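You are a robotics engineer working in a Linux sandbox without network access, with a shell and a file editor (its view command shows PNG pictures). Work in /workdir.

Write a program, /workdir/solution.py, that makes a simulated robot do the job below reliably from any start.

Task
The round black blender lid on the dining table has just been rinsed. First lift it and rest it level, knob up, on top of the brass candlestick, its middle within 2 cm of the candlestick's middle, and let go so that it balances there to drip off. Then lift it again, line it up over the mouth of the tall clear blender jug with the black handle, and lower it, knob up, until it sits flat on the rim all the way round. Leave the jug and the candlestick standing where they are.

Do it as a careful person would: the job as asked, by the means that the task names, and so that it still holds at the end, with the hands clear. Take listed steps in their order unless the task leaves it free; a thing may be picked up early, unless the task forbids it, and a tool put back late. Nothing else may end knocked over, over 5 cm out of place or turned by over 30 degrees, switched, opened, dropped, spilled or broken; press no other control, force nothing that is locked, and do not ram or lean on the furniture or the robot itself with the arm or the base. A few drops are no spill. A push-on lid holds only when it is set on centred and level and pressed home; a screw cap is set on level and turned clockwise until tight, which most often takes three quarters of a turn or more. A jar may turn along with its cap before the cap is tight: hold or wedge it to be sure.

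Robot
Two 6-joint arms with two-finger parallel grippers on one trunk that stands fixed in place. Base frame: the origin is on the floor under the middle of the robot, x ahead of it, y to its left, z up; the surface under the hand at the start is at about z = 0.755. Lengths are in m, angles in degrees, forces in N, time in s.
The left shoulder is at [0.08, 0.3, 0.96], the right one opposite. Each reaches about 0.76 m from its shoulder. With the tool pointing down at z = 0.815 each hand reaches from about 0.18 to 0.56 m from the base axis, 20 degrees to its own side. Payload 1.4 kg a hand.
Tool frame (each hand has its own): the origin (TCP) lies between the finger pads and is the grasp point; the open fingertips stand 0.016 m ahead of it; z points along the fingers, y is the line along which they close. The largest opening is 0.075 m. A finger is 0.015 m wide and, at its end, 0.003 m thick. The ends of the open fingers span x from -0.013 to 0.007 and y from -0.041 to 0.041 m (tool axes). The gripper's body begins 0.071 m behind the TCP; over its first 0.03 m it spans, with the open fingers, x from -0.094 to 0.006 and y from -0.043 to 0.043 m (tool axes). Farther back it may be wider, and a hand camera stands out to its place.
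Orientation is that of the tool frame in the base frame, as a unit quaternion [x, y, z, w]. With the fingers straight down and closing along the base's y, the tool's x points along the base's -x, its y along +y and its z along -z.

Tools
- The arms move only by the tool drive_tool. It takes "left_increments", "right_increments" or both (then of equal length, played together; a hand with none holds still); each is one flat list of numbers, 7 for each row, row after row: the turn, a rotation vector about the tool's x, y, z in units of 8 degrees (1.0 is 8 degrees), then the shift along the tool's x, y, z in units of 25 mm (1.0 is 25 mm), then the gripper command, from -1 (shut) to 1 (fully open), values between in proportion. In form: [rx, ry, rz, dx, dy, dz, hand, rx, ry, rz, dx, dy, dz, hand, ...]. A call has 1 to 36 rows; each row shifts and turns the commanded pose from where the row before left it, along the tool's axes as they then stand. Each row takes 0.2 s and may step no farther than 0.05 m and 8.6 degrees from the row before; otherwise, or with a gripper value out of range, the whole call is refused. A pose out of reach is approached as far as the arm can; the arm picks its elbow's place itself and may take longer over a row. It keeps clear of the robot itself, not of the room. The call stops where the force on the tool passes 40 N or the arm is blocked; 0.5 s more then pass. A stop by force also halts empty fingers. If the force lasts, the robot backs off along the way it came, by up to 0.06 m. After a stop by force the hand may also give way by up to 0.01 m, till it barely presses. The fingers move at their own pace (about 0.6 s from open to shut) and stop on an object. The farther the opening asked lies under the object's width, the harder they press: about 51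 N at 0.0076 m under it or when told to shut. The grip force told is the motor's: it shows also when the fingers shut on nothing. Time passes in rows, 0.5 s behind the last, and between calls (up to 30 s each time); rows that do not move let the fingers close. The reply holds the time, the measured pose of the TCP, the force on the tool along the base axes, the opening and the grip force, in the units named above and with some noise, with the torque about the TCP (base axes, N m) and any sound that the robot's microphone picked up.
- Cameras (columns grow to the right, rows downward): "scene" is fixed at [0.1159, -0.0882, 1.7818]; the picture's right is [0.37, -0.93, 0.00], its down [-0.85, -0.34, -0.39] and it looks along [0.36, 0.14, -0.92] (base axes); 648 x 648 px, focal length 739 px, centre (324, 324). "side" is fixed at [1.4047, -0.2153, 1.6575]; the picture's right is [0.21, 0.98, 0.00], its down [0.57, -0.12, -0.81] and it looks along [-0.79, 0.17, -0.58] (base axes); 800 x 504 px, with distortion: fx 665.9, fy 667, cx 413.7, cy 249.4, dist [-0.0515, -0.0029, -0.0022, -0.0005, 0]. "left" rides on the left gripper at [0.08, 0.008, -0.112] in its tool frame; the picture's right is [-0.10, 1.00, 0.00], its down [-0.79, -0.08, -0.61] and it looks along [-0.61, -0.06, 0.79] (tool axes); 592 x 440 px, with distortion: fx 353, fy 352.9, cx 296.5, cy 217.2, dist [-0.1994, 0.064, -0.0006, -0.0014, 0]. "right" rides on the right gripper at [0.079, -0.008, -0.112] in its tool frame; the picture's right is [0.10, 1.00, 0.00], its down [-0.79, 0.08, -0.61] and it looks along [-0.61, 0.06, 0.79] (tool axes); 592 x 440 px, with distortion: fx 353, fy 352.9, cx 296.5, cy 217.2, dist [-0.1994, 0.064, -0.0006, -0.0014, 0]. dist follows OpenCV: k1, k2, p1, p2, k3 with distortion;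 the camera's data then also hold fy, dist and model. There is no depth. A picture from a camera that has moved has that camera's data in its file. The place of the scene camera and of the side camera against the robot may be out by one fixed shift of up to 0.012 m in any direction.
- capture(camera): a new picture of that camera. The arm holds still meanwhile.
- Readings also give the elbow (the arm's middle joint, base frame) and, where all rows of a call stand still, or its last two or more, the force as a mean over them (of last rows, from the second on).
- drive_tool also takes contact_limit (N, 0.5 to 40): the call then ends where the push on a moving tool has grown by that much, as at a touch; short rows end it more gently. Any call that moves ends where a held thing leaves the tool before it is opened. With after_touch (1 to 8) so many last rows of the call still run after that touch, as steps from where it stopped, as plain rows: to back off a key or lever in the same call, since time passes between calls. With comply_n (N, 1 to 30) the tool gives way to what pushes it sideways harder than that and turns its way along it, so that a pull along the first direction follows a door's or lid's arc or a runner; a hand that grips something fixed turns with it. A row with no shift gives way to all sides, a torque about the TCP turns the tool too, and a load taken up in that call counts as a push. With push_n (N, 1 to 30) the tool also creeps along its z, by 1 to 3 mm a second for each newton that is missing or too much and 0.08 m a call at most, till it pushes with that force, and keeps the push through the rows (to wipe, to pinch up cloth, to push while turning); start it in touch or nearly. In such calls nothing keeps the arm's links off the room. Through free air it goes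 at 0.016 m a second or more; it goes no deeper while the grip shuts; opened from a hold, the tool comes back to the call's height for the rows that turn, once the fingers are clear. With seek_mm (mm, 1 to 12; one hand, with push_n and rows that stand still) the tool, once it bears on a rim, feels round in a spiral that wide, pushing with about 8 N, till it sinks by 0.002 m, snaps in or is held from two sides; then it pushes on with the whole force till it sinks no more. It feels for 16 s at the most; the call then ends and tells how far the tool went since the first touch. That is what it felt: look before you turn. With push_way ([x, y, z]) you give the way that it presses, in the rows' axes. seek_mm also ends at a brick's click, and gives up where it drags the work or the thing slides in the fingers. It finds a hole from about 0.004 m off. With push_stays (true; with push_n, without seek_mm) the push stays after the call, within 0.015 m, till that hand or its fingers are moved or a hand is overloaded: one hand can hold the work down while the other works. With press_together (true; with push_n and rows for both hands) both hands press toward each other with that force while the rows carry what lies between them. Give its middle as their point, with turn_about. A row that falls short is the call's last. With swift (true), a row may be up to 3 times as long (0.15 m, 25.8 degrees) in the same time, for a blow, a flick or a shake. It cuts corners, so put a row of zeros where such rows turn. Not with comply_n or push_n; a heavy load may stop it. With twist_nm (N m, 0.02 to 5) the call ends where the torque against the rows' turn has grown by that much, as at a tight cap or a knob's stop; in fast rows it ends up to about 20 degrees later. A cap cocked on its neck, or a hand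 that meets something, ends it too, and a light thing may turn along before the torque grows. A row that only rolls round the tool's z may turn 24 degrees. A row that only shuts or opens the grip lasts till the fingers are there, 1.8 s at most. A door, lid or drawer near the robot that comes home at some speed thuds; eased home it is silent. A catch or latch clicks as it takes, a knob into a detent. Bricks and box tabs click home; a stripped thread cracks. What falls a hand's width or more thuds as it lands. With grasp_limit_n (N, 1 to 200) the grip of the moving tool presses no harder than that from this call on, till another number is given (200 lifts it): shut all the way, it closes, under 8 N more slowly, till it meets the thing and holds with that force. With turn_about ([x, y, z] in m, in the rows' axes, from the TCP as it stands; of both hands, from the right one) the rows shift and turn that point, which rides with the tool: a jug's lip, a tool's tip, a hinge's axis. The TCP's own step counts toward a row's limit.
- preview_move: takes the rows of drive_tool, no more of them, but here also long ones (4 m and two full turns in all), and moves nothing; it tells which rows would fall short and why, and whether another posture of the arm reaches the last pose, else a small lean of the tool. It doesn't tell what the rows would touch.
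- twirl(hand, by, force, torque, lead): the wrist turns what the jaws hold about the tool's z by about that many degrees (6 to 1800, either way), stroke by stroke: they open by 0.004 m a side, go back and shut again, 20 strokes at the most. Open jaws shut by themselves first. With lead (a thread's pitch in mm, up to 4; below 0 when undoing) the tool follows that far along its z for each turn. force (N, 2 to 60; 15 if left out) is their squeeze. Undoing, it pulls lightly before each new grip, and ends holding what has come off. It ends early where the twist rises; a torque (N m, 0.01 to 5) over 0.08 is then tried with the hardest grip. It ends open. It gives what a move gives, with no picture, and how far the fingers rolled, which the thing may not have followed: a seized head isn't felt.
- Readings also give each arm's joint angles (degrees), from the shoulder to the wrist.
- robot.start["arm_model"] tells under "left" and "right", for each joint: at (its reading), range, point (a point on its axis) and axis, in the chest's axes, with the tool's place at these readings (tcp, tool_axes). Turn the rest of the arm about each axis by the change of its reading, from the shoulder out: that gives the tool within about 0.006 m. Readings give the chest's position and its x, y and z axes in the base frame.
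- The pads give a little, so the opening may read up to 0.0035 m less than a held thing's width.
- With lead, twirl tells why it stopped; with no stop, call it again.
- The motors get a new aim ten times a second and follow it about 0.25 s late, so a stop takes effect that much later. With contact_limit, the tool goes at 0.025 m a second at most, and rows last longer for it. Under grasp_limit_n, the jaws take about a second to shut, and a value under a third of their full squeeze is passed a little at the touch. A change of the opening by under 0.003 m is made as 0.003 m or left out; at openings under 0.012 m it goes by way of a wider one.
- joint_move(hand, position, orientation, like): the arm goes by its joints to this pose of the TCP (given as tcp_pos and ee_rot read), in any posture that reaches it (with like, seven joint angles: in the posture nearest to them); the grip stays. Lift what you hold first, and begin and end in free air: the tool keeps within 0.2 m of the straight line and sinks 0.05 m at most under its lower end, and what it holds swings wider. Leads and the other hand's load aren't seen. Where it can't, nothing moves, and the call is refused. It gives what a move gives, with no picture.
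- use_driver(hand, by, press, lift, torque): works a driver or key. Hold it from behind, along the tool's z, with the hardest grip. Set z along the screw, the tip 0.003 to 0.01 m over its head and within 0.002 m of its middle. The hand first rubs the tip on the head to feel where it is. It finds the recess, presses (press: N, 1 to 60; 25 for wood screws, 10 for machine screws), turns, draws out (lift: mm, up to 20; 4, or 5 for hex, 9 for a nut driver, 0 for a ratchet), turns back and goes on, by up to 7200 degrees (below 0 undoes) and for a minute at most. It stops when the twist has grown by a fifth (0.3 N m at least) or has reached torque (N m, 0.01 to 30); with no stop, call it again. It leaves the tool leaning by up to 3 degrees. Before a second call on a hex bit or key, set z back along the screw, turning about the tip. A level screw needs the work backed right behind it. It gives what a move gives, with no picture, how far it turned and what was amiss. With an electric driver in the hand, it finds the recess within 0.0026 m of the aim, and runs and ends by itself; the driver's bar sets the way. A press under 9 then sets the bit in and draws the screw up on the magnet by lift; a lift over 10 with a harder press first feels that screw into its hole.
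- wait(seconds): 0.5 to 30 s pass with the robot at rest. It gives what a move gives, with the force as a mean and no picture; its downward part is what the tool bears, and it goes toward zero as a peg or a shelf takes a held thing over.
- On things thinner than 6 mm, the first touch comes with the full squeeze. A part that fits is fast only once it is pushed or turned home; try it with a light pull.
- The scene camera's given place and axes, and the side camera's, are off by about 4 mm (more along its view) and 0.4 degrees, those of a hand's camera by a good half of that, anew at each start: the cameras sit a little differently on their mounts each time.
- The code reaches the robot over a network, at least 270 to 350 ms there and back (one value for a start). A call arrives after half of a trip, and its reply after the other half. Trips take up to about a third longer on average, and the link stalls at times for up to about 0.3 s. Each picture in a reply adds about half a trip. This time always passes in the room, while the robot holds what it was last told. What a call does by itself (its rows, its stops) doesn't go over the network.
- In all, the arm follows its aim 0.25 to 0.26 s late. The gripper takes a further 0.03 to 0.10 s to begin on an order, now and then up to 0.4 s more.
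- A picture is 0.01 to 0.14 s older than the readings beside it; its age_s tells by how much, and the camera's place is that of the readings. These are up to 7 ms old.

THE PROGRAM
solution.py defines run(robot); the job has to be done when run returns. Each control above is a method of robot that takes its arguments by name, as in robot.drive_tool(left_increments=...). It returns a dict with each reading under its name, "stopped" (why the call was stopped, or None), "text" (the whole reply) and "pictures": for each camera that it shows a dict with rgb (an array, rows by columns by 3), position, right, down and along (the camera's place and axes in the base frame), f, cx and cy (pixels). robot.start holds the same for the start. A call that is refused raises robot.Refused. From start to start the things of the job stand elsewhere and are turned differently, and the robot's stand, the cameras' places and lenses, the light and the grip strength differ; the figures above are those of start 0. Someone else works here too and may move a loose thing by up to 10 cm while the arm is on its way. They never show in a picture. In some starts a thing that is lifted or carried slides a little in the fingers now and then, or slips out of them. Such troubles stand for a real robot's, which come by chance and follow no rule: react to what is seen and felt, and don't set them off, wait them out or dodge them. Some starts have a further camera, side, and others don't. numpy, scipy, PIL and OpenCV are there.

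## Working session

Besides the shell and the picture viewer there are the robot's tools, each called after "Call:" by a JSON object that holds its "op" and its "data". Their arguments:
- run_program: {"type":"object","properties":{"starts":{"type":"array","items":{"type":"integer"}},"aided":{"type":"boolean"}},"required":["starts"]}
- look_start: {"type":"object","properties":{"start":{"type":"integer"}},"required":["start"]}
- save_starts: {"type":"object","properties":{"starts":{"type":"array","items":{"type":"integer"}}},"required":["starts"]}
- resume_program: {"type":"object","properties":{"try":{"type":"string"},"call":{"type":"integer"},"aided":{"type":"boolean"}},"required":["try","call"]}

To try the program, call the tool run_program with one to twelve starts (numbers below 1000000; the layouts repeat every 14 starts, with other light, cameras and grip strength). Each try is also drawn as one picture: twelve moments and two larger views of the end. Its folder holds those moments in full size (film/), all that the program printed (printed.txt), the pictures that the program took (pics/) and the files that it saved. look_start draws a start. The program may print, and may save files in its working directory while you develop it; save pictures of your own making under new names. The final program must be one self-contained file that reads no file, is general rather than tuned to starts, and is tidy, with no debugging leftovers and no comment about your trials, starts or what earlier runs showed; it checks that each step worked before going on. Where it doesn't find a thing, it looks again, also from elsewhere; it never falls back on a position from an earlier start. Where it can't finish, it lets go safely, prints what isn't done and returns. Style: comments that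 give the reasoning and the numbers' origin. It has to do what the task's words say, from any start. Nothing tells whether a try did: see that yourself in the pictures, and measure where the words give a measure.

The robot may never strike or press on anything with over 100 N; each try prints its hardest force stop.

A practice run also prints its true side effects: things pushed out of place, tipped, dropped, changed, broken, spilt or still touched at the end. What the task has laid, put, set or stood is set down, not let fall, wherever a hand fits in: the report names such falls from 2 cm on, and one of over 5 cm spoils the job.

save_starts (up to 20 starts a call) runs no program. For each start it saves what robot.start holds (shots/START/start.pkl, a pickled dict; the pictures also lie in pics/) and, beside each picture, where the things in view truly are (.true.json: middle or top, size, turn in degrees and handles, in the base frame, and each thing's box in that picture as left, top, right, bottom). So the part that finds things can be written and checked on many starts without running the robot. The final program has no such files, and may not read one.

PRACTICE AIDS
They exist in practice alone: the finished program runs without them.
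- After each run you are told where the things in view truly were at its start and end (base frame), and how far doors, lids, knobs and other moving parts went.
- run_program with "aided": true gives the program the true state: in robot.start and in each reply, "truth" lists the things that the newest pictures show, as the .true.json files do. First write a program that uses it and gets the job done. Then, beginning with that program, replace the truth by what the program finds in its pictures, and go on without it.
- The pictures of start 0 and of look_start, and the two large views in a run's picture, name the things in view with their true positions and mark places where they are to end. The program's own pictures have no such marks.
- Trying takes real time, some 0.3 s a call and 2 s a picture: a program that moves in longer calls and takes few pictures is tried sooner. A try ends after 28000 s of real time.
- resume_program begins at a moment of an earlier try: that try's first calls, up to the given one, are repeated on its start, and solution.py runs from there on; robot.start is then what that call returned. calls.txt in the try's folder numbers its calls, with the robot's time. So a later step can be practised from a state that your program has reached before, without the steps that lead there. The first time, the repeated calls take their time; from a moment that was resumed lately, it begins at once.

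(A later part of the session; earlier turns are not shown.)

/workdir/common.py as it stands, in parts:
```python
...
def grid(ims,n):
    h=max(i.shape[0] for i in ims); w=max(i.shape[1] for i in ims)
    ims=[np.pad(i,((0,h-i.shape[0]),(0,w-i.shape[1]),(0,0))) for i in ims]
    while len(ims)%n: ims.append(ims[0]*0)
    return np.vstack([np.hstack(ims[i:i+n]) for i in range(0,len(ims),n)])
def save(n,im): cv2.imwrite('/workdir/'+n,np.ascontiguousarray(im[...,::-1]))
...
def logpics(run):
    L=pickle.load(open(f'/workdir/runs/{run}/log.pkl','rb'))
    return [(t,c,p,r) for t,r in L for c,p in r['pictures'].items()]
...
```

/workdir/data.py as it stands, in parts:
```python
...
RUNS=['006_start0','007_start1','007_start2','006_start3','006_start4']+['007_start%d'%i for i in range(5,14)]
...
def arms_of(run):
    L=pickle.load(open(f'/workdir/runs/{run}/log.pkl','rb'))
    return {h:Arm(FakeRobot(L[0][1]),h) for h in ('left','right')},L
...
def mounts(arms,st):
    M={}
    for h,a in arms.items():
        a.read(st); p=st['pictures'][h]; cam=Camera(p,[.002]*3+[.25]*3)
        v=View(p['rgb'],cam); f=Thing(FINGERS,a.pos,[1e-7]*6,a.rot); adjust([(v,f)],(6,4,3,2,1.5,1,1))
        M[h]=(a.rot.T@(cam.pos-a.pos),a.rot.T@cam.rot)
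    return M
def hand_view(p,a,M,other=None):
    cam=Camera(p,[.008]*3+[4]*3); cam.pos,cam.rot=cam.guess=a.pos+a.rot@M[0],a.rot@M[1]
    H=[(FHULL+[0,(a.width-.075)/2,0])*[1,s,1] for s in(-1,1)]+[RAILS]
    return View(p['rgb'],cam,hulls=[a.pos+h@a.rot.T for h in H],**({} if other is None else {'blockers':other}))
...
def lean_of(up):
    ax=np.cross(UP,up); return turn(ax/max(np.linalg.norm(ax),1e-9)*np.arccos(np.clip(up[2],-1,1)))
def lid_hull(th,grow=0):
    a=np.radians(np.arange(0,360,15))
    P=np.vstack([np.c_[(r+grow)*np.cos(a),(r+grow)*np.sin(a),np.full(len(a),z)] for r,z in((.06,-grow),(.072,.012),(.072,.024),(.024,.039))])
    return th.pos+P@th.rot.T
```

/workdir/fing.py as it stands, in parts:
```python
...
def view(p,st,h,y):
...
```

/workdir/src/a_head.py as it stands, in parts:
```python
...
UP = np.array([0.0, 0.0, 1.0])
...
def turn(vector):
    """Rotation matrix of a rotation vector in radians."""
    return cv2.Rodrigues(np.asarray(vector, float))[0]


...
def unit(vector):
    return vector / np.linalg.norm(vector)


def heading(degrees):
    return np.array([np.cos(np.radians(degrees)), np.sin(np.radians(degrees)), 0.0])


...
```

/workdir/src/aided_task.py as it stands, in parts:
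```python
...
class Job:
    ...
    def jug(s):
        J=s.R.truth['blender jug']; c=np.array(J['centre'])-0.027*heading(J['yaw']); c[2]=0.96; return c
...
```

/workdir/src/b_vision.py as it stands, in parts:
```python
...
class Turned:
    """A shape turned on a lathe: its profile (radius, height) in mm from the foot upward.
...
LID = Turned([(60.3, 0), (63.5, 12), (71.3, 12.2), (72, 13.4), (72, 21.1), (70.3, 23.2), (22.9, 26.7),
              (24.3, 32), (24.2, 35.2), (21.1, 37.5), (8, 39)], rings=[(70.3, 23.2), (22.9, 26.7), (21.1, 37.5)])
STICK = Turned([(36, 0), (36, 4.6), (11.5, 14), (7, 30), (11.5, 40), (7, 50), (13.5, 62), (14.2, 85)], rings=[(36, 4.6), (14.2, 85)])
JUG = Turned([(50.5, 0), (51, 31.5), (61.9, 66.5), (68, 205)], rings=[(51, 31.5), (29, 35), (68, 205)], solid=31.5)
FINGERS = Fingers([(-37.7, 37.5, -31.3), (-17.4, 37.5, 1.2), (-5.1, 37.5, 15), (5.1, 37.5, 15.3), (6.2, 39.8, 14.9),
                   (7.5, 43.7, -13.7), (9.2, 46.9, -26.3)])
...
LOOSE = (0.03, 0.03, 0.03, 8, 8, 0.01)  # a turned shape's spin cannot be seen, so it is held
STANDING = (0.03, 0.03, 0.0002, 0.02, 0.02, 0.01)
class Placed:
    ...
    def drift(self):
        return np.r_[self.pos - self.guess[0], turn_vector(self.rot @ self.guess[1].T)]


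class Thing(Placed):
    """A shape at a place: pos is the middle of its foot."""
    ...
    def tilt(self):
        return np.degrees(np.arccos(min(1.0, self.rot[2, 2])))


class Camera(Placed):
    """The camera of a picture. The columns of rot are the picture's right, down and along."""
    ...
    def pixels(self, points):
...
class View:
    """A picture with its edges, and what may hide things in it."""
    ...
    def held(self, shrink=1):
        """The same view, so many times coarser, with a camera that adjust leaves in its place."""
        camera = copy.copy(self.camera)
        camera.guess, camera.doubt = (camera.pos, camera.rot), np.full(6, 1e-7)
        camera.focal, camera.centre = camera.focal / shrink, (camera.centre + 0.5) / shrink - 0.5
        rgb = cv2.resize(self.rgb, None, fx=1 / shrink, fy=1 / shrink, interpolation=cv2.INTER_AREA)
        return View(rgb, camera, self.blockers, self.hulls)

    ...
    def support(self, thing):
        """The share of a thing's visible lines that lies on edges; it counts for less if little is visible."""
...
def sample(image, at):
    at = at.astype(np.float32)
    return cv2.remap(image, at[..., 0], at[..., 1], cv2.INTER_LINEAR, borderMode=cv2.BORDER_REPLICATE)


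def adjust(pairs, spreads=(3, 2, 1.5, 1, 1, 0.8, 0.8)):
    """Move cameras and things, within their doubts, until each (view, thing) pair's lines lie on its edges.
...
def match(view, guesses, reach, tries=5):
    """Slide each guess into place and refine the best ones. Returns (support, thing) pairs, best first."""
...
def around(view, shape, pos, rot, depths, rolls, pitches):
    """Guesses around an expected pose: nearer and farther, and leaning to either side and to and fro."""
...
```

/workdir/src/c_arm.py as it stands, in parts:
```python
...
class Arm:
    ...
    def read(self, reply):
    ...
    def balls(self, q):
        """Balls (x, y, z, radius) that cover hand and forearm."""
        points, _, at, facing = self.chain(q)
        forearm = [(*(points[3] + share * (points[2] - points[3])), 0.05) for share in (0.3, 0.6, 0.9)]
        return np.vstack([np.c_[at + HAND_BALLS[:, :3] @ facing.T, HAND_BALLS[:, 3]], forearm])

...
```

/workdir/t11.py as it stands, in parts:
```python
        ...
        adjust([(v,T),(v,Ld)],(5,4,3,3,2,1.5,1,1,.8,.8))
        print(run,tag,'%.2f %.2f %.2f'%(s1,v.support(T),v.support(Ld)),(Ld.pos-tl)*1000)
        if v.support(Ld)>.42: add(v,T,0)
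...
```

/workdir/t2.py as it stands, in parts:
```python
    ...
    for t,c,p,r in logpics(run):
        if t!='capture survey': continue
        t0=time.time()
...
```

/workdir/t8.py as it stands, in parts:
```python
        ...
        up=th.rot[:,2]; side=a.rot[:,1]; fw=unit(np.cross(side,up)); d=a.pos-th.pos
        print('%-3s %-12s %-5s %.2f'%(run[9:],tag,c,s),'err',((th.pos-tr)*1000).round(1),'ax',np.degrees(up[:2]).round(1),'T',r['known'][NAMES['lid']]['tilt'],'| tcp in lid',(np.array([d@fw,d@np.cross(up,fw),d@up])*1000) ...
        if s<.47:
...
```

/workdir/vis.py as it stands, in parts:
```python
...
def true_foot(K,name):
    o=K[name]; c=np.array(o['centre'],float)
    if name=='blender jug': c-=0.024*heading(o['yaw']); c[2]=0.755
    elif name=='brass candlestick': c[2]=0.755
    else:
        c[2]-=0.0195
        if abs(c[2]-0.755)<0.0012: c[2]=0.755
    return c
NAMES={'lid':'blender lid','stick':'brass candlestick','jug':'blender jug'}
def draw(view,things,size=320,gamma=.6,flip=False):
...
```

View /workdir/m0.png

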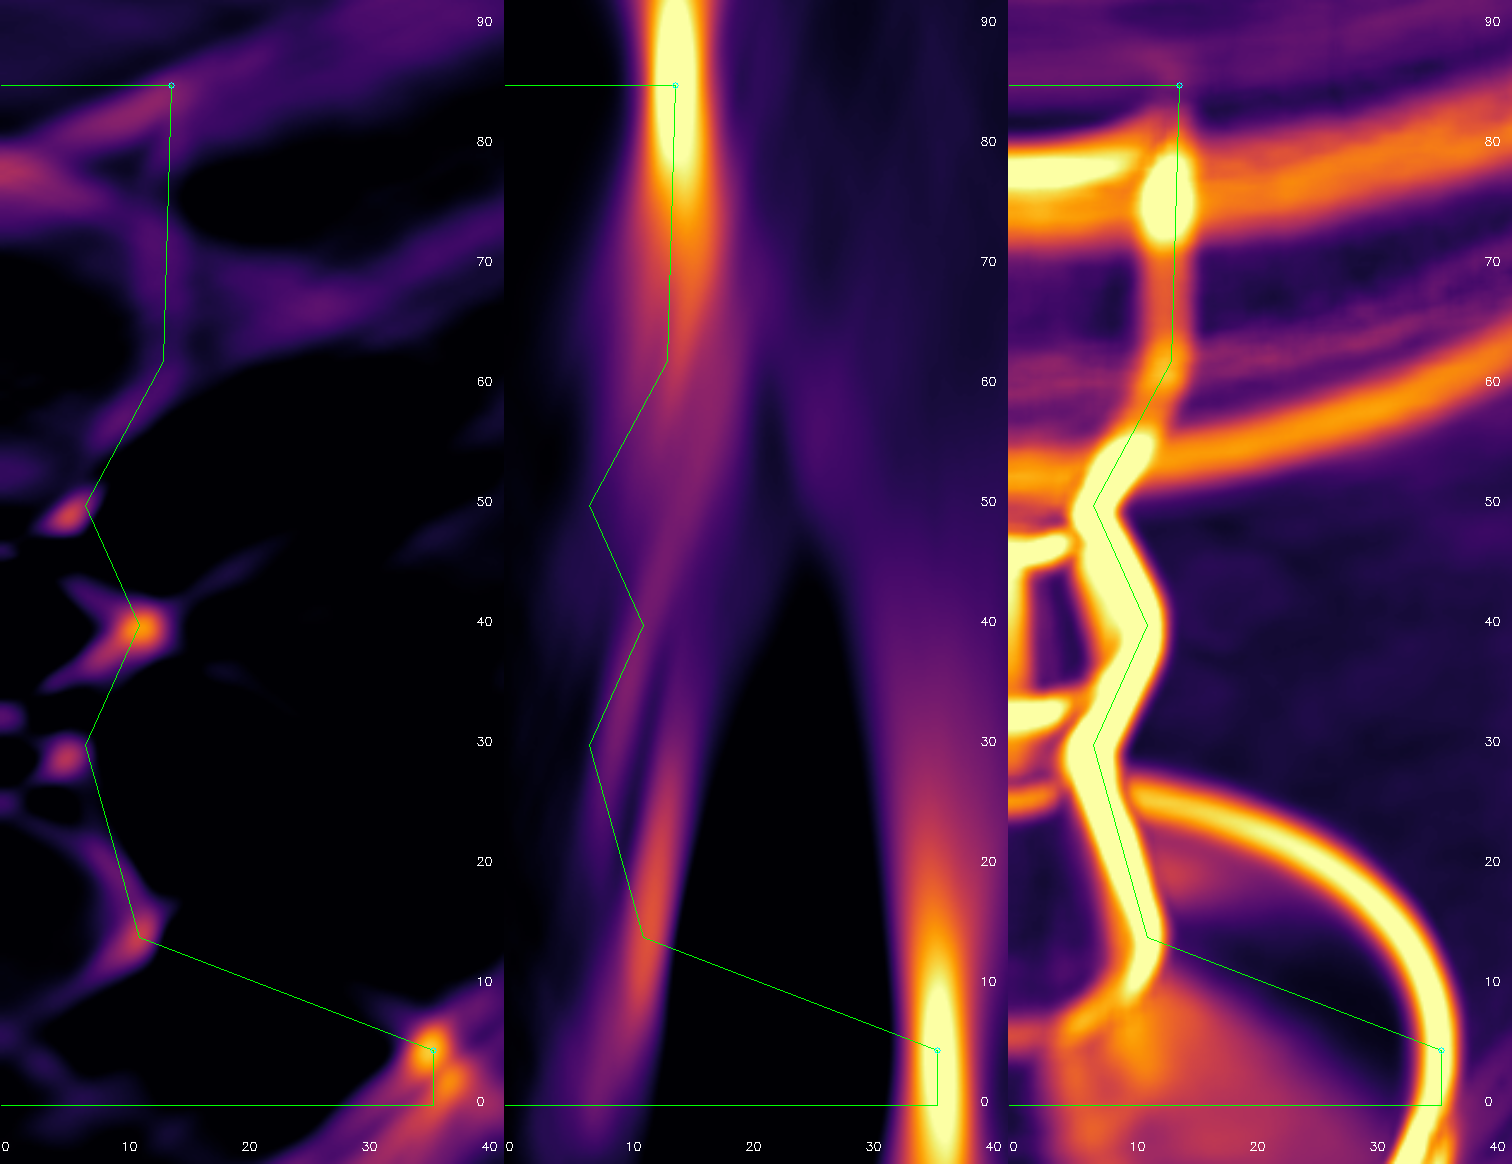

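View /workdir/m1.png

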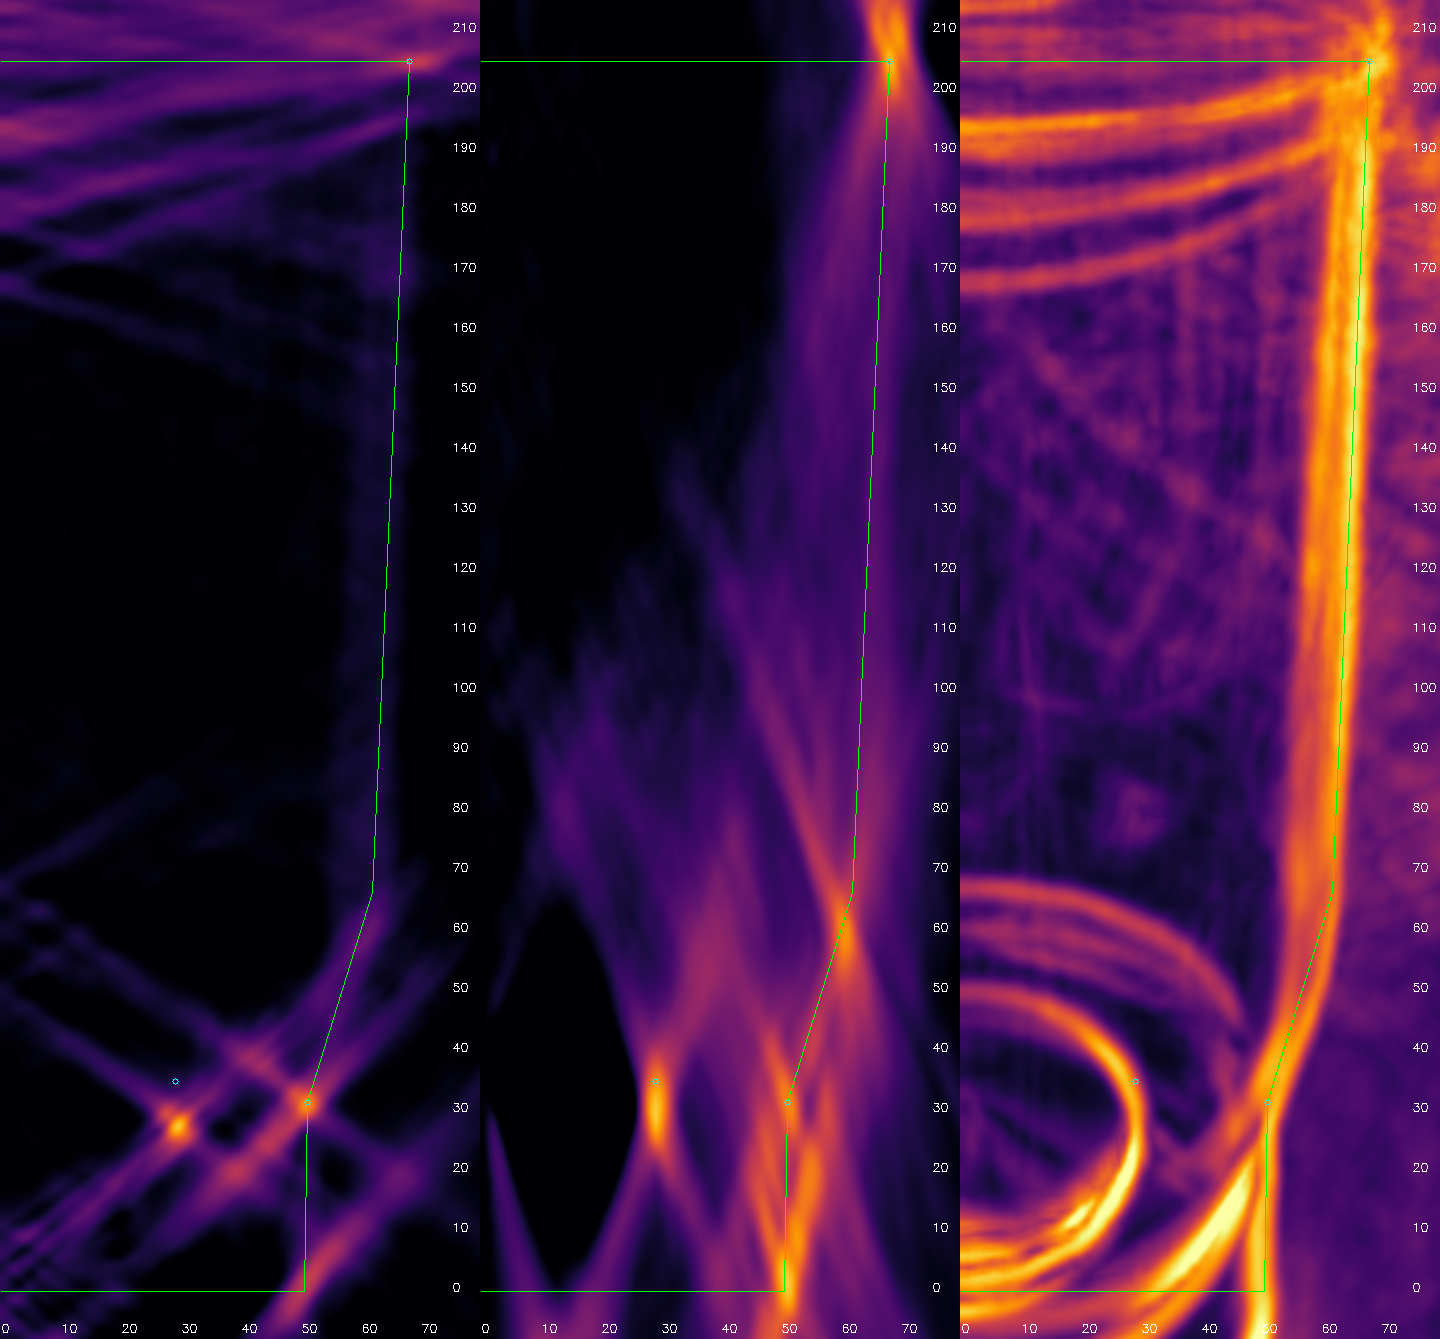

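```bash
cd /workdir && python3 - <<'E'
import re
s=open('src/b_vision.py').read()
i=s.index('STICK = Turned'); j=s.index('FINGERS = ')
s=s[:i]+'''STICK = Turned([(36, 0), (36, 4.6), (11.8, 14), (6.5, 29), (11.6, 39.7), (6.5, 49), (13.2, 61), (13.7, 85)],
               rings=[(36, 4.6), (11.6, 39.7), (13.7, 85)])
JUG = Turned([(50.8, 0), (51, 31.5), (58.5, 50), (61.5, 63), (68, 205)],
             rings=[(29.5, 28), (51, 31.5), (68, 205)], solid=28)
'''+s[j:]
open('src/b_vision.py','w').write(s)
E
cat > t12.py <<'E'
from data import *
import sys
rng=np.random.default_rng(1)
name=sys.argv[1]; SH={'stick':STICK,'jug':JUG}[name]; E=[]; ims=[]
def handle(view,jug):
    line=np.array([(.08,.183),(.09,.183),(.1,.182),(.109,.176),(.113,.165),(.113,.15),(.113,.13),(.113,.11),(.11,.09),(.1,.08)])
    sc=[]
    for yaw in range(0,360,4):
        P=jug.pos+line[:,:1]*heading(yaw)+line[:,1:]*UP
        P=P[:,None]+np.array([-.016,-.003,.003,.016])[:,None]*heading(yaw+90)
        red=sample(view.rgb,view.camera.pixels(P))[...,0]
        sc.append(np.mean(np.log(red[:,[0,3]].min(1)+10)-np.log(red[:,1:3].min(1)+10)))
    sc=np.array(sc); k=sc.argmax(); far=np.abs((np.arange(90)-k+45)%90-45)>4
    return 4*k,sc[k],sc[far].max()
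for run in RUNS:
    arms,L=arms_of(run); M=mounts(arms,L[0][1]); wn,hn=('left','right') if name=='stick' else ('right','left')
    P=logpics(run); w,h=arms[wn],arms[hn]
    t,c,p,r=[x for x in P if x[0]=='capture survey'][0]
    scene=Camera(p,(.008,.008,.01,.4,.4,.4)); sv=View(p['rgb'],scene); TH={}
    for n,sh in {'lid':LID,'stick':STICK,'jug':JUG}.items():
        TH[n]=match(sv,[Thing(sh,true_foot(r['known'],NAMES[n]),STANDING)],.03)[0][1]
    adjust([(sv,t) for t in TH.values()])
    if name=='jug': y,a,b=handle(sv,TH['jug']); print('handle',(y-r['known']['blender jug']['yaw']+180)%360-180,'%.2f %.2f'%(a,b),'cam',scene.drift()[:3]*1000,'off',[((TH[n].pos-true_foot(r['known'],NAMES[n]))*1000)[:2].round(1).tolist() for n in TH],np.array([sv.support(t) for t in TH.values()]))
    cam=None
    for stage in('hover','low','left'):
        pw=[x for x in P if x[0]=='capture %s %s'%(name,stage) and x[1]==wn][-1]; ps=[x for x in P if x[0]=='capture %s %s'%(name,stage) and x[1]=='scene'][-1]
        r=ps[3]; t0=time.time()
        for a in arms.values(): a.read(r['state'])
        tl=true_foot(r['known'],NAMES['lid']); tt=true_foot(r['known'],NAMES[name])
        T=Thing(SH,TH[name].pos,(.001,.001,.0002,.02,.02,.01))
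        v=hand_view(pw[2],w,M[wn])
        s0,seen=match(v,around(v,SH,T.pos,np.eye(3),(-.03,-.015,0,.015,.03),(-6,-3,0,3,6),(-2,2)),.08,8)[0]
        R=lean_of(seen.rot[:,2]).T
        # yaw: keep the camera's place, turn it so that the target lies in its surveyed direction
        a,b=R@(seen.pos-v.camera.pos),T.pos-v.camera.pos
        R=turn(UP*(np.arctan2(b[1],b[0])-np.arctan2(a[1],a[0])))@R
        cam=v.camera; cam.pos,cam.rot=T.pos+R@(cam.pos-seen.pos),R@cam.rot; v.hulls=[T.pos+(x-seen.pos)@R.T for x in v.hulls]
        exp=T.pos+tl-tt+rng.normal(0,.008 if stage=='hover' else .002,3)
        vs=View(ps[2]['rgb'],scene,h.balls(h.q)*[1,1,1,float(sys.argv[3])]).held()
        Fs=match(vs,[Thing(LID,exp,STANDING)],.04 if stage=='hover' else .012); s2,top=Fs[0]
        s3,Ld=match(v,around(v,LID,top.pos,np.eye(3),(-.006,0,.006),(-4,0,4),(-4,0,4)),.03 if stage=='hover' else .012)[0]
        alone=(Ld.pos-T.pos-(tl-tt))*1000
        # move along the watcher's ray to meet the scene camera's ray
        ray=Ld.pos-cam.pos; down=top.pos-scene.pos
        k=np.linalg.lstsq(np.c_[ray,-down],top.pos-Ld.pos,rcond=None)[0]; miss=np.linalg.norm(Ld.pos+k[0]*ray-top.pos-k[1]*down)
        Ld=Thing(LID,Ld.pos+k[0]*ray,LOOSE,Ld.rot)
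        v2=View(v.rgb,cam,hulls=[*v.hulls,lid_hull(Ld)])
        adjust([(v2,T),(v,Ld),(vs,Ld)],(2,2,1.5,1,1,.8,.8))
        e=(Ld.pos-T.pos-(tl-tt))*1000; ray=unit(ray*[1,1,0]); f=lambda e:np.array([e@ray,e@np.cross(UP,ray),e[2]]); E.append(f(e))
        print('%-3s %-6s tgt %.2f>%.2f top %.2f>%.2f lid %.2f>%.2f'%(run[9:],stage,s0,v2.support(T),s2,vs.support(Ld),s3,v.support(Ld)),'err',f(e).round(1),'alone',f(alone).round(1),'miss %.1f'%(miss*1000),'tilt %.1f'%Ld.tilt(),r['known'][NAMES['lid']]['tilt'],'cam',(cam.drift()[:3]*1000).round(),'%.1fs'%(time.time()-t0))
        if stage=='hover':
            im=draw(v,[T,Ld],256,flip=True); cv2.putText(im,'%s %s'%(run[9:],stage),(3,14),0,.45,(255,255,0),1); ims+=[im,draw(vs,[Ld],256)]
E=np.array(E); print(np.median(E,0),E.std(0))
save('m%s.png'%sys.argv[2],grid(ims,8))
E
python3 t12.py stick 0 0.8 > o0.txt & python3 t12.py jug 1 0.8 > o1.txt; wait; cat o0.txt o1.txt
```

```text
0   hover  tgt 0.64>0.69 top 0.43>0.09 lid 0.44>0.22 err [16.7  1.6 -3.6] alone [-5.5 -0.1  3.4] miss 17.2 tilt 2.9 2 cam [-8.  5. -1.] 2.9s
0   low    tgt 0.60>0.70 top 0.37>0.39 lid 0.43>0.41 err [-1.4  0.4  1. ] alone [-5.2  0.3  2.2] miss 0.9 tilt 2.7 2 cam [-8.  5. -4.] 2.5s
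0   left   tgt 0.54>0.68 top 0.49>0.52 lid 0.45>0.44 err [-1.2  0.5  2.7] alone [-4.6  0.7  4.5] miss 0.5 tilt 1.8 0 cam [-9.  5. -4.] 2.5s
1   hover  tgt 0.61>0.66 top 0.47>0.47 lid 0.53>0.52 err [-1.7 -0.2  0.7] alone [-2.3 -0.5  1. ] miss 0.6 tilt 1.6 2 cam [-6. 10.  2.] 2.7s
1   low    tgt 0.56>0.69 top 0.48>0.49 lid 0.48>0.48 err [-1.7  0.5  0.5] alone [-2.9  0.7  0.6] miss 0.1 tilt 2.5 2 cam [-6. 10. -0.] 2.6s
1   left   tgt 0.52>0.67 top 0.47>0.48 lid 0.54>0.54 err [-2.2  1.2  0.3] alone [-5.2  1.3  2.2] miss 0.4 tilt 0.6 0 cam [-5. 10. -2.] 2.2s
2   hover  tgt 0.59>0.57 top 0.69>0.70 lid 0.53>0.52 err [-0.7 -0.8  0.7] alone [-5.1 -0.2  2.4] miss 0.1 tilt 1.5 2 cam [-5.  4.  5.] 2.6s
2   low    tgt 0.48>0.58 top 0.68>0.67 lid 0.44>0.43 err [-0.1 -0.8  0.3] alone [-4.1  0.   1.7] miss 1.0 tilt 2.7 3 cam [-7.  6. -0.] 2.2s
2   left   tgt 0.49>0.60 top 0.57>0.57 lid 0.50>0.46 err [0.1 0.3 1. ] alone [-5.1  1.   3.5] miss 0.6 tilt 0.5 0 cam [-6.  6.  1.] 2.5s
3   hover  tgt 0.62>0.61 top 0.50>0.50 lid 0.46>0.46 err [-2.6  1.2  2.3] alone [-5.2  1.1  3.2] miss 1.1 tilt 1.5 1 cam [-12.  13.   3.] 2.4s
3   low    tgt 0.55>0.66 top 0.49>0.51 lid 0.45>0.43 err [-2.4  0.1  1.9] alone [-4.5  0.2  1.7] miss 1.2 tilt 2.5 2 cam [-12.  13.  -2.] 1.7s
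3   left   tgt 0.53>0.66 top 0.57>0.57 lid 0.46>0.45 err [-1.9  0.8  2. ] alone [-4.6  1.   2.9] miss 0.4 tilt 0.3 0 cam [-12.  13.   1.] 3.0s
4   hover  tgt 0.61>0.65 top 0.46>0.46 lid 0.46>0.46 err [-1.3  0.   1.9] alone [-4.5  0.1  3.3] miss 0.4 tilt 1.7 2 cam [-13.  15.   7.] 2.5s
4   low    tgt 0.54>0.66 top 0.45>0.44 lid 0.42>0.41 err [-1.3  0.2  0.8] alone [-2.6 -0.2  0.7] miss 0.9 tilt 2.8 2 cam [-15.  16.   1.] 2.2s
4   left   tgt 0.51>0.66 top 0.47>0.49 lid 0.47>0.46 err [-1.4  0.2  1.4] alone [-4.   0.5  3.3] miss 0.4 tilt 0.8 0 cam [-15.  17.   2.] 2.7s
5   hover  tgt 0.61>0.61 top 0.57>0.57 lid 0.45>0.43 err [-1.5  0.1  2.3] alone [-4.3 -0.3  3.1] miss 1.4 tilt 1.7 1 cam [-7.  8.  4.] 2.8s
5   low    tgt 0.52>0.64 top 0.53>0.52 lid 0.40>0.40 err [-1.5  0.4  1.3] alone [-2.8  0.3  1.1] miss 1.6 tilt 3.1 2 cam [-8.  9.  1.] 2.5s
5   left   tgt 0.53>0.66 top 0.55>0.54 lid 0.45>0.43 err [-1.1  0.5  2. ] alone [-5.   0.7  3.5] miss 1.0 tilt 0.8 0 cam [-6.  9.  2.] 2.3s
6   hover  tgt 0.57>0.60 top 0.57>0.48 lid 0.46>0.45 err [-1.5  0.7  2.4] alone [-2.4  1.2  2.2] miss 0.3 tilt 1.7 2 cam [-4.  5.  2.] 2.4s
6   low    tgt 0.49>0.62 top 0.51>0.52 lid 0.48>0.47 err [-2.2  0.1  2.2] alone [-2.6 -0.1  2.2] miss 1.1 tilt 2.5 2 cam [-5.  5. -2.] 2.3s
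6   left   tgt 0.50>0.62 top 0.56>0.58 lid 0.44>0.44 err [-1.5  0.8  2.6] alone [-4.   0.9  4. ] miss 0.8 tilt 1.3 0 cam [-4.  4. -2.] 2.4s
7   hover  tgt 0.62>0.61 top 0.48>0.48 lid 0.51>0.51 err [-1.7  0.   1.1] alone [-4.1 -0.6  1.9] miss 2.9 tilt 2.3 2 cam [ 0. -2.  1.] 2.3s
7   low    tgt 0.48>0.60 top 0.48>0.50 lid 0.49>0.49 err [-1.4  0.1  0.6] alone [-3.3 -0.1  1.4] miss 2.3 tilt 3.4 3 cam [-0. -1. -1.] 1.6s
7   left   tgt 0.50>0.63 top 0.59>0.58 lid 0.53>0.53 err [-0.1  0.9  0.6] alone [-2.8  0.7  2.3] miss 1.3 tilt 0.6 0 cam [ 0. -1. -1.] 2.3s
8   hover  tgt 0.68>0.69 top 0.47>0.45 lid 0.52>0.52 err [-4.  -0.3  1.2] alone [-5.6 -0.5  1.8] miss 1.7 tilt 1.4 1 cam [-4.  9. -1.] 2.1s
8   low    tgt 0.57>0.70 top 0.43>0.44 lid 0.50>0.50 err [-3.3 -0.1  1.2] alone [-4.9 -0.3  1.4] miss 1.8 tilt 1.7 2 cam [-5. 10. -4.] 2.1s
8   left   tgt 0.57>0.70 top 0.55>0.55 lid 0.56>0.55 err [-1.1  0.1  0.6] alone [-4.2  0.6  1.8] miss 0.9 tilt 0.3 0 cam [-5.  8. -3.] 1.6s
9   hover  tgt 0.68>0.66 top 0.46>0.49 lid 0.50>0.48 err [ 0.2 -0.5  0.8] alone [-3.5  0.1  2.1] miss 0.9 tilt 1.4 2 cam [ 5. -1.  5.] 1.7s
9   low    tgt 0.55>0.65 top 0.51>0.49 lid 0.49>0.47 err [-0.1 -0.6 -0.6] alone [-5.4  0.3  2.8] miss 0.5 tilt 2.2 2 cam [ 4. -2. -1.] 1.7s
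9   left   tgt 0.53>0.64 top 0.61>0.61 lid 0.55>0.53 err [-0.8  0.3  0.2] alone [-5.9  1.2  3.4] miss 1.0 tilt 0.5 0 cam [ 5. -2.  1.] 2.0s
10  hover  tgt 0.60>0.59 top 0.50>0.51 lid 0.42>0.39 err [-0.8 -0.1  1.3] alone [-6.5  0.3  3.2] miss 0.0 tilt 1.2 1 cam [-5.  6.  7.] 1.6s
10  low    tgt 0.51>0.61 top 0.53>0.54 lid 0.42>0.39 err [-1.3 -0.2  0.5] alone [-6.3  0.3  3.1] miss 0.3 tilt 3.1 2 cam [-5.  7.  1.] 2.3s
10  left   tgt 0.50>0.64 top 0.59>0.62 lid 0.49>0.48 err [-1.4  0.8  1.8] alone [-5.1  1.2  4.1] miss 0.4 tilt 0.6 0 cam [-5.  7.  3.] 1.5s
11  hover  tgt 0.53>0.56 top 0.56>0.54 lid 0.45>0.45 err [ 0.6 -0.4 -0.7] alone [-1.1  0.2 -0.1] miss 0.4 tilt 0.5 1 cam [-1.  3.  4.] 2.5s
11  low    tgt 0.46>0.56 top 0.55>0.55 lid 0.43>0.41 err [ 1.6  0.5 -0.6] alone [ 1.7  0.5 -1.2] miss 0.6 tilt 2.6 2 cam [-2.  4. -0.] 2.3s
11  left   tgt 0.45>0.58 top 0.49>0.51 lid 0.49>0.49 err [-0.4  0.7  0.5] alone [-1.3  1.   1.6] miss 0.2 tilt 0.1 0 cam [-1.  5.  2.] 2.1s
12  hover  tgt 0.66>0.64 top 0.50>0.55 lid 0.45>0.49 err [-2.5 -0.3  1.8] alone [-4.9  0.5  3.4] miss 1.0 tilt 2.0 2 cam [-3.  4.  4.] 2.9s
12  low    tgt 0.55>0.65 top 0.55>0.52 lid 0.46>0.46 err [-2.2 -0.3  1.1] alone [-3.8 -0.4  0.9] miss 1.2 tilt 2.9 3 cam [-2.  5.  1.] 2.3s
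12  left   tgt 0.54>0.65 top 0.46>0.53 lid 0.47>0.48 err [-2.7  0.8  1.8] alone [-5.1  1.5  4. ] miss 1.0 tilt 1.2 0 cam [-2.  5.  3.] 2.6s
13  hover  tgt 0.54>0.58 top 0.27>0.18 lid 0.22>0.22 err [ 6.6 26.1 -6.4] alone [-0.1 27.5 -4.9] miss 31.5 tilt 7.2 2 cam [ 4. -2. -0.] 1.7s
13  low    tgt 0.49>0.57 top 0.33>0.34 lid 0.43>0.42 err [-0.7 -0.1  1. ] alone [-3.7  0.5  2.3] miss 0.7 tilt 2.8 2 cam [ 5. -3. -4.] 1.8s
13  left   tgt 0.48>0.60 top 0.50>0.51 lid 0.46>0.44 err [-1.9  0.7  1.8] alone [-5.6  0.9  3.7] miss 0.1 tilt 0.9 0 cam [ 6. -3. -3.] 2.5s
[-1.36  0.19  1.05] [3.15 3.98 1.58]
handle 2.0 0.44 0.08 cam [ 1.37  0.41 -4.09] off [[-17.8, 9.0], [-16.6, 7.6], [-18.3, 8.0]] [0.57 0.64 0.6 ]
0   hover  tgt 0.48>0.47 top 0.52>0.50 lid 0.44>0.44 err [-0.5 -0.5 -1.7] alone [-2.5  1.3 -1.5] miss 5.0 tilt 3.0 3 cam [-4.  0. -1.] 2.7s
0   low    tgt 0.48>0.52 top 0.50>0.30 lid 0.54>0.54 err [-3.6  3.1  1.8] alone [-4.4  2.7  2.5] miss 5.0 tilt 3.5 4 cam [-5. -1.  3.] 2.5s
0   left   tgt 0.50>0.57 top 0.56>0.62 lid 0.60>0.55 err [-2.4  0.4  4.4] alone [-6.   0.5  3.6] miss 3.7 tilt 0.6 0 cam [-3. -2.  8.] 2.4s
handle -2.0 0.57 0.08 cam [  2.29  -0.12 -10.75] off [[-6.4, 1.8], [-3.4, 3.7], [-5.3, 1.9]] [0.61 0.71 0.62]
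1   hover  tgt 0.51>0.50 top 0.54>0.55 lid 0.52>0.52 err [ 1.5 -1.1 -0.3] alone [-1.  -1.5 -0.6] miss 0.8 tilt 1.6 1 cam [3. 5. 3.] 1.8s
1   low    tgt 0.47>0.50 top 0.51>0.55 lid 0.55>0.54 err [0.9 0.  2.1] alone [-4.5  0.4  5.6] miss 1.1 tilt 2.3 1 cam [3. 5. 8.] 2.4s
1   left   tgt 0.51>0.58 top 0.49>0.52 lid 0.63>0.60 err [0.7 0.5 2.6] alone [-4.6  1.6  4.2] miss 3.9 tilt 0.3 0 cam [2. 4. 7.] 2.4s
handle 0.0 0.48 0.08 cam [ 1.32  0.84 -7.5 ] off [[-15.2, -0.2], [-15.0, -2.7], [-16.3, -2.7]] [0.64 0.64 0.52]
2   hover  tgt 0.48>0.48 top 0.68>0.63 lid 0.48>0.48 err [-0.8  1.1  0.2] alone [-0.4  0.2  0.1] miss 0.4 tilt 1.8 1 cam [-4. -5.  2.] 2.3s
2   low    tgt 0.43>0.47 top 0.66>0.67 lid 0.51>0.50 err [-1.5  1.2  1.2] alone [-4.   0.4  1.7] miss 0.2 tilt 2.3 2 cam [-4. -5.  2.] 1.5s
2   left   tgt 0.48>0.54 top 0.65>0.66 lid 0.58>0.57 err [-2.9  0.6  3.2] alone [-3.5  1.1  2.7] miss 0.0 tilt 0.4 0 cam [-4. -3.  7.] 2.0s
handle 3.0 0.29 0.06 cam [ 0.26 -0.53 -6.21] off [[-18.1, 3.4], [-16.3, 5.4], [-17.6, 4.3]] [0.59 0.71 0.56]
3   hover  tgt 0.53>0.53 top 0.64>0.33 lid 0.54>0.54 err [-0.9  3.1  0. ] alone [-1.8  3.3 -0.1] miss 5.5 tilt 1.2 2 cam [-3.  0.  2.] 1.9s
3   low    tgt 0.51>0.55 top 0.63>0.29 lid 0.51>0.51 err [-1.7  3.9  1.6] alone [-3.1  3.9  0.6] miss 5.3 tilt 2.7 3 cam [-3.  0.  4.] 2.0s
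3   left   tgt 0.56>0.64 top 0.50>0.48 lid 0.65>0.64 err [-0.7  2.9  3.3] alone [-2.7  3.2  2.6] miss 5.1 tilt 0.8 0 cam [-2.  3. 10.] 2.8s
handle -4.0 0.49 0.09 cam [ 1.63 -0.4  -4.72] off [[-15.3, 10.8], [-13.7, 10.5], [-15.7, 9.3]] [0.61 0.67 0.53]
4   hover  tgt 0.51>0.51 top 0.70>0.63 lid 0.54>0.50 err [ 0.4 -0.8 -0.5] alone [ 1.3 -0.4 -1.2] miss 1.6 tilt 1.5 1 cam [-2.  6. -1.] 2.7s
4   low    tgt 0.51>0.49 top 0.70>0.59 lid 0.46>0.42 err [-0.7  1.1 -1.4] alone [ 8.7  4.  -3.4] miss 5.7 tilt 3.1 1 cam [-4. -0.  2.] 2.6s
4   left   tgt 0.53>0.60 top 0.50>0.56 lid 0.61>0.59 err [-0.   2.4  3.2] alone [-1.7  2.5  2.9] miss 4.4 tilt 0.5 0 cam [-1.  5.  7.] 2.3s
handle -1.0 0.59 0.07 cam [ 2.58 -1.09 -3.19] off [[-9.2, 5.2], [-6.1, 4.9], [-8.2, 5.2]] [0.66 0.67 0.57]
5   hover  tgt 0.50>0.50 top 0.70>0.52 lid 0.49>0.48 err [-1.2 -1.2 -2.5] alone [13.8  0.8 -4.9] miss 5.4 tilt 4.0 3 cam [-2. -3. -6.] 2.7s
5   low    tgt 0.48>0.50 top 0.69>0.51 lid 0.45>0.44 err [-2.2  0.5 -1.4] alone [12.4  3.3 -6.1] miss 6.8 tilt 5.0 3 cam [-5. -5. -2.] 2.7s
5   left   tgt 0.51>0.58 top 0.51>0.60 lid 0.61>0.56 err [-0.9  0.6  3.7] alone [-7.2  0.3  3.5] miss 3.3 tilt 0.1 0 cam [-2. -1.  6.] 2.2s
handle 0.0 0.84 0.09 cam [  1.56  -0.05 -10.42] off [[-10.7, -6.7], [-13.3, -3.8], [-14.5, -3.0]] [0.5  0.64 0.58]
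6   hover  tgt 0.52>0.50 top 0.56>0.62 lid 0.53>0.53 err [-0.1 -0.6 -0.2] alone [-2.3  0.3 -0.6] miss 5.3 tilt 4.6 4 cam [-3. -0.  6.] 2.0s
6   low    tgt 0.49>0.56 top 0.62>0.42 lid 0.47>0.50 err [-2.1  2.8  0.9] alone [ 1.4  3.  -0.6] miss 6.9 tilt 4.7 5 cam [-7. -5.  3.] 2.5s
6   left   tgt 0.52>0.59 top 0.49>0.52 lid 0.62>0.61 err [-1.2 -0.7  2.2] alone [-2.7 -0.6  2.5] miss 3.2 tilt 0.6 0 cam [-4. -1.  9.] 1.7s
handle -1.0 0.86 0.09 cam [ 0.46 -0.28  0.04] off [[-4.6, -3.0], [-2.8, -4.3], [-4.7, -5.8]] [0.69 0.64 0.57]
7   hover  tgt 0.45>0.44 top 0.55>0.41 lid 0.69>0.70 err [ 0.7 -0.3 -0.5] alone [ 0.7  0.4 -0.6] miss 2.7 tilt 1.1 1 cam [ -3. -14.  -3.] 1.7s
7   low    tgt 0.43>0.44 top 0.54>0.53 lid 0.53>0.52 err [-2.   0.1  5. ] alone [-3.2  1.7  5.6] miss 2.9 tilt 3.0 0 cam [ -3. -14.  13.] 2.4s
7   left   tgt 0.48>0.55 top 0.56>0.62 lid 0.60>0.58 err [-1.2  0.   5.4] alone [-6.1  1.1  9.5] miss 2.0 tilt 0.7 0 cam [ -3. -14.   8.] 2.1s
handle -5.0 0.37 0.11 cam [ 1.13 -0.24  1.51] off [[-11.5, 3.3], [-10.4, 3.8], [-10.3, 4.5]] [0.58 0.64 0.52]
8   hover  tgt 0.54>0.54 top 0.51>0.49 lid 0.48>0.50 err [-0.5  1.3 -1. ] alone [ 6.6  2.8 -2.1] miss 4.7 tilt 4.3 4 cam [-0.  5.  1.] 2.4s
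8   low    tgt 0.53>0.54 top 0.47>0.46 lid 0.50>0.47 err [-1.2  0.9 -2.8] alone [ 6.9  1.4 -5.4] miss 4.7 tilt 5.5 4 cam [-3. -1. -1.] 2.1s
8   left   tgt 0.54>0.60 top 0.50>0.36 lid 0.61>0.59 err [-0.   1.8  2.1] alone [-3.8  2.   2.4] miss 3.7 tilt 0.7 0 cam [-1.  4.  6.] 2.1s
handle 0.0 0.66 0.07 cam [  0.25   0.27 -13.22] off [[7.2, 5.4], [9.3, 1.7], [8.5, -1.4]] [0.58 0.58 0.52]
9   hover  tgt 0.45>0.44 top 0.58>0.63 lid 0.76>0.74 err [-0.7  2.6 -0.4] alone [5.2 2.4 0.2] miss 0.9 tilt 1.3 1 cam [ -5. -12. -24.] 2.4s
9   low    tgt 0.46>0.41 top 0.64>0.59 lid 0.53>0.47 err [-8.2 -0.   8.6] alone [-1.5 -1.1  6.2] miss 1.9 tilt 2.3 1 cam [ -7. -14.   6.] 2.6s
9   left   tgt 0.49>0.52 top 0.66>0.67 lid 0.61>0.61 err [-4.9  1.   4.9] alone [-10.1   1.1   3.8] miss 0.6 tilt 0.3 0 cam [-3. -9.  1.] 2.4s
handle -2.0 0.57 0.12 cam [ 0.65 -0.95  0.15] off [[-2.9, 6.0], [-0.0, 4.8], [-2.8, 2.5]] [0.69 0.71 0.58]
10  hover  tgt 0.53>0.53 top 0.60>0.59 lid 0.58>0.61 err [ 1.  -1.8 -0.3] alone [ 0.3  0.1 -2.3] miss 3.0 tilt 2.1 2 cam [ 1.  1. -1.] 2.9s
10  low    tgt 0.49>0.53 top 0.64>0.65 lid 0.53>0.53 err [ 1.  -1.4  1.7] alone [-0.7 -0.6  1.4] miss 1.3 tilt 2.1 2 cam [ 0. -1.  2.] 1.5s
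10  left   tgt 0.54>0.58 top 0.53>0.62 lid 0.63>0.60 err [0.3 1.  4.1] alone [-5.   1.2  2.5] miss 3.2 tilt 0.2 0 cam [ 1. -1.  8.] 2.6s
handle -1.0 0.44 0.12 cam [  1.     0.88 -19.3 ] off [[2.3, 3.7], [3.7, 1.4], [1.6, 1.4]] [0.66 0.61 0.5 ]
11  hover  tgt 0.53>0.53 top 0.63>0.56 lid 0.66>0.64 err [-3.1  0.1 -0.7] alone [-2.9  0.5 -0.8] miss 1.8 tilt 0.8 1 cam [2. 5. 1.] 2.1s
11  low    tgt 0.47>0.52 top 0.64>0.58 lid 0.53>0.53 err [-4.3  0.5  2.2] alone [-1.5  1.1  1.6] miss 1.7 tilt 1.4 1 cam [1. 3. 5.] 2.1s
11  left   tgt 0.55>0.59 top 0.55>0.66 lid 0.64>0.63 err [-2.8  1.   2.9] alone [-3.6  0.9  1.9] miss 0.9 tilt 0.6 0 cam [1. 3. 4.] 2.0s
handle 1.0 1.27 0.07 cam [-0.33 -0.59  4.8 ] off [[-4.6, -1.6], [-5.2, 3.0], [-3.9, 4.0]] [0.48 0.63 0.6 ]
12  hover  tgt 0.51>0.51 top 0.34>0.42 lid 0.61>0.62 err [ 0.7 -0.  -0.5] alone [ 8.9  0.7 -0.8] miss 4.1 tilt 2.9 3 cam [-0. -0. -2.] 2.9s
12  low    tgt 0.47>0.51 top 0.39>0.37 lid 0.54>0.54 err [ 0.   0.5 -1.5] alone [-2.6  1.4 -1.5] miss 4.4 tilt 4.1 3 cam [ 0.  0. -1.] 2.0s
12  left   tgt 0.52>0.57 top 0.38>0.48 lid 0.66>0.63 err [-1.1  0.9  4. ] alone [-7.6  1.   2.4] miss 1.5 tilt 0.9 0 cam [ 0.  1. 11.] 2.4s
handle -1.0 0.66 0.09 cam [ 0.77 -0.65 -5.02] off [[8.1, 4.9], [7.4, 5.1], [5.6, 4.9]] [0.46 0.65 0.58]
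13  hover  tgt 0.53>0.51 top 0.55>0.48 lid 0.67>0.66 err [-2.3 -0.8 -0.2] alone [-0.1 -1.3 -0.5] miss 1.1 tilt 4.5 4 cam [4. 8. 2.] 2.7s
13  low    tgt 0.50>0.52 top 0.55>0.51 lid 0.55>0.54 err [-3.2 -0.3 -0.7] alone [-0.2 -0.8 -1.3] miss 1.4 tilt 4.2 4 cam [3. 7. 0.] 1.9s
13  left   tgt 0.54>0.58 top 0.49>0.44 lid 0.57>0.56 err [-3.3  0.3  1.5] alone [-2.1  0.5 -0.4] miss 3.9 tilt 2.1 0 cam [3. 6. 8.] 2.2s
[-0.99  0.53  1.35] [1.86 1.31 2.43]
```

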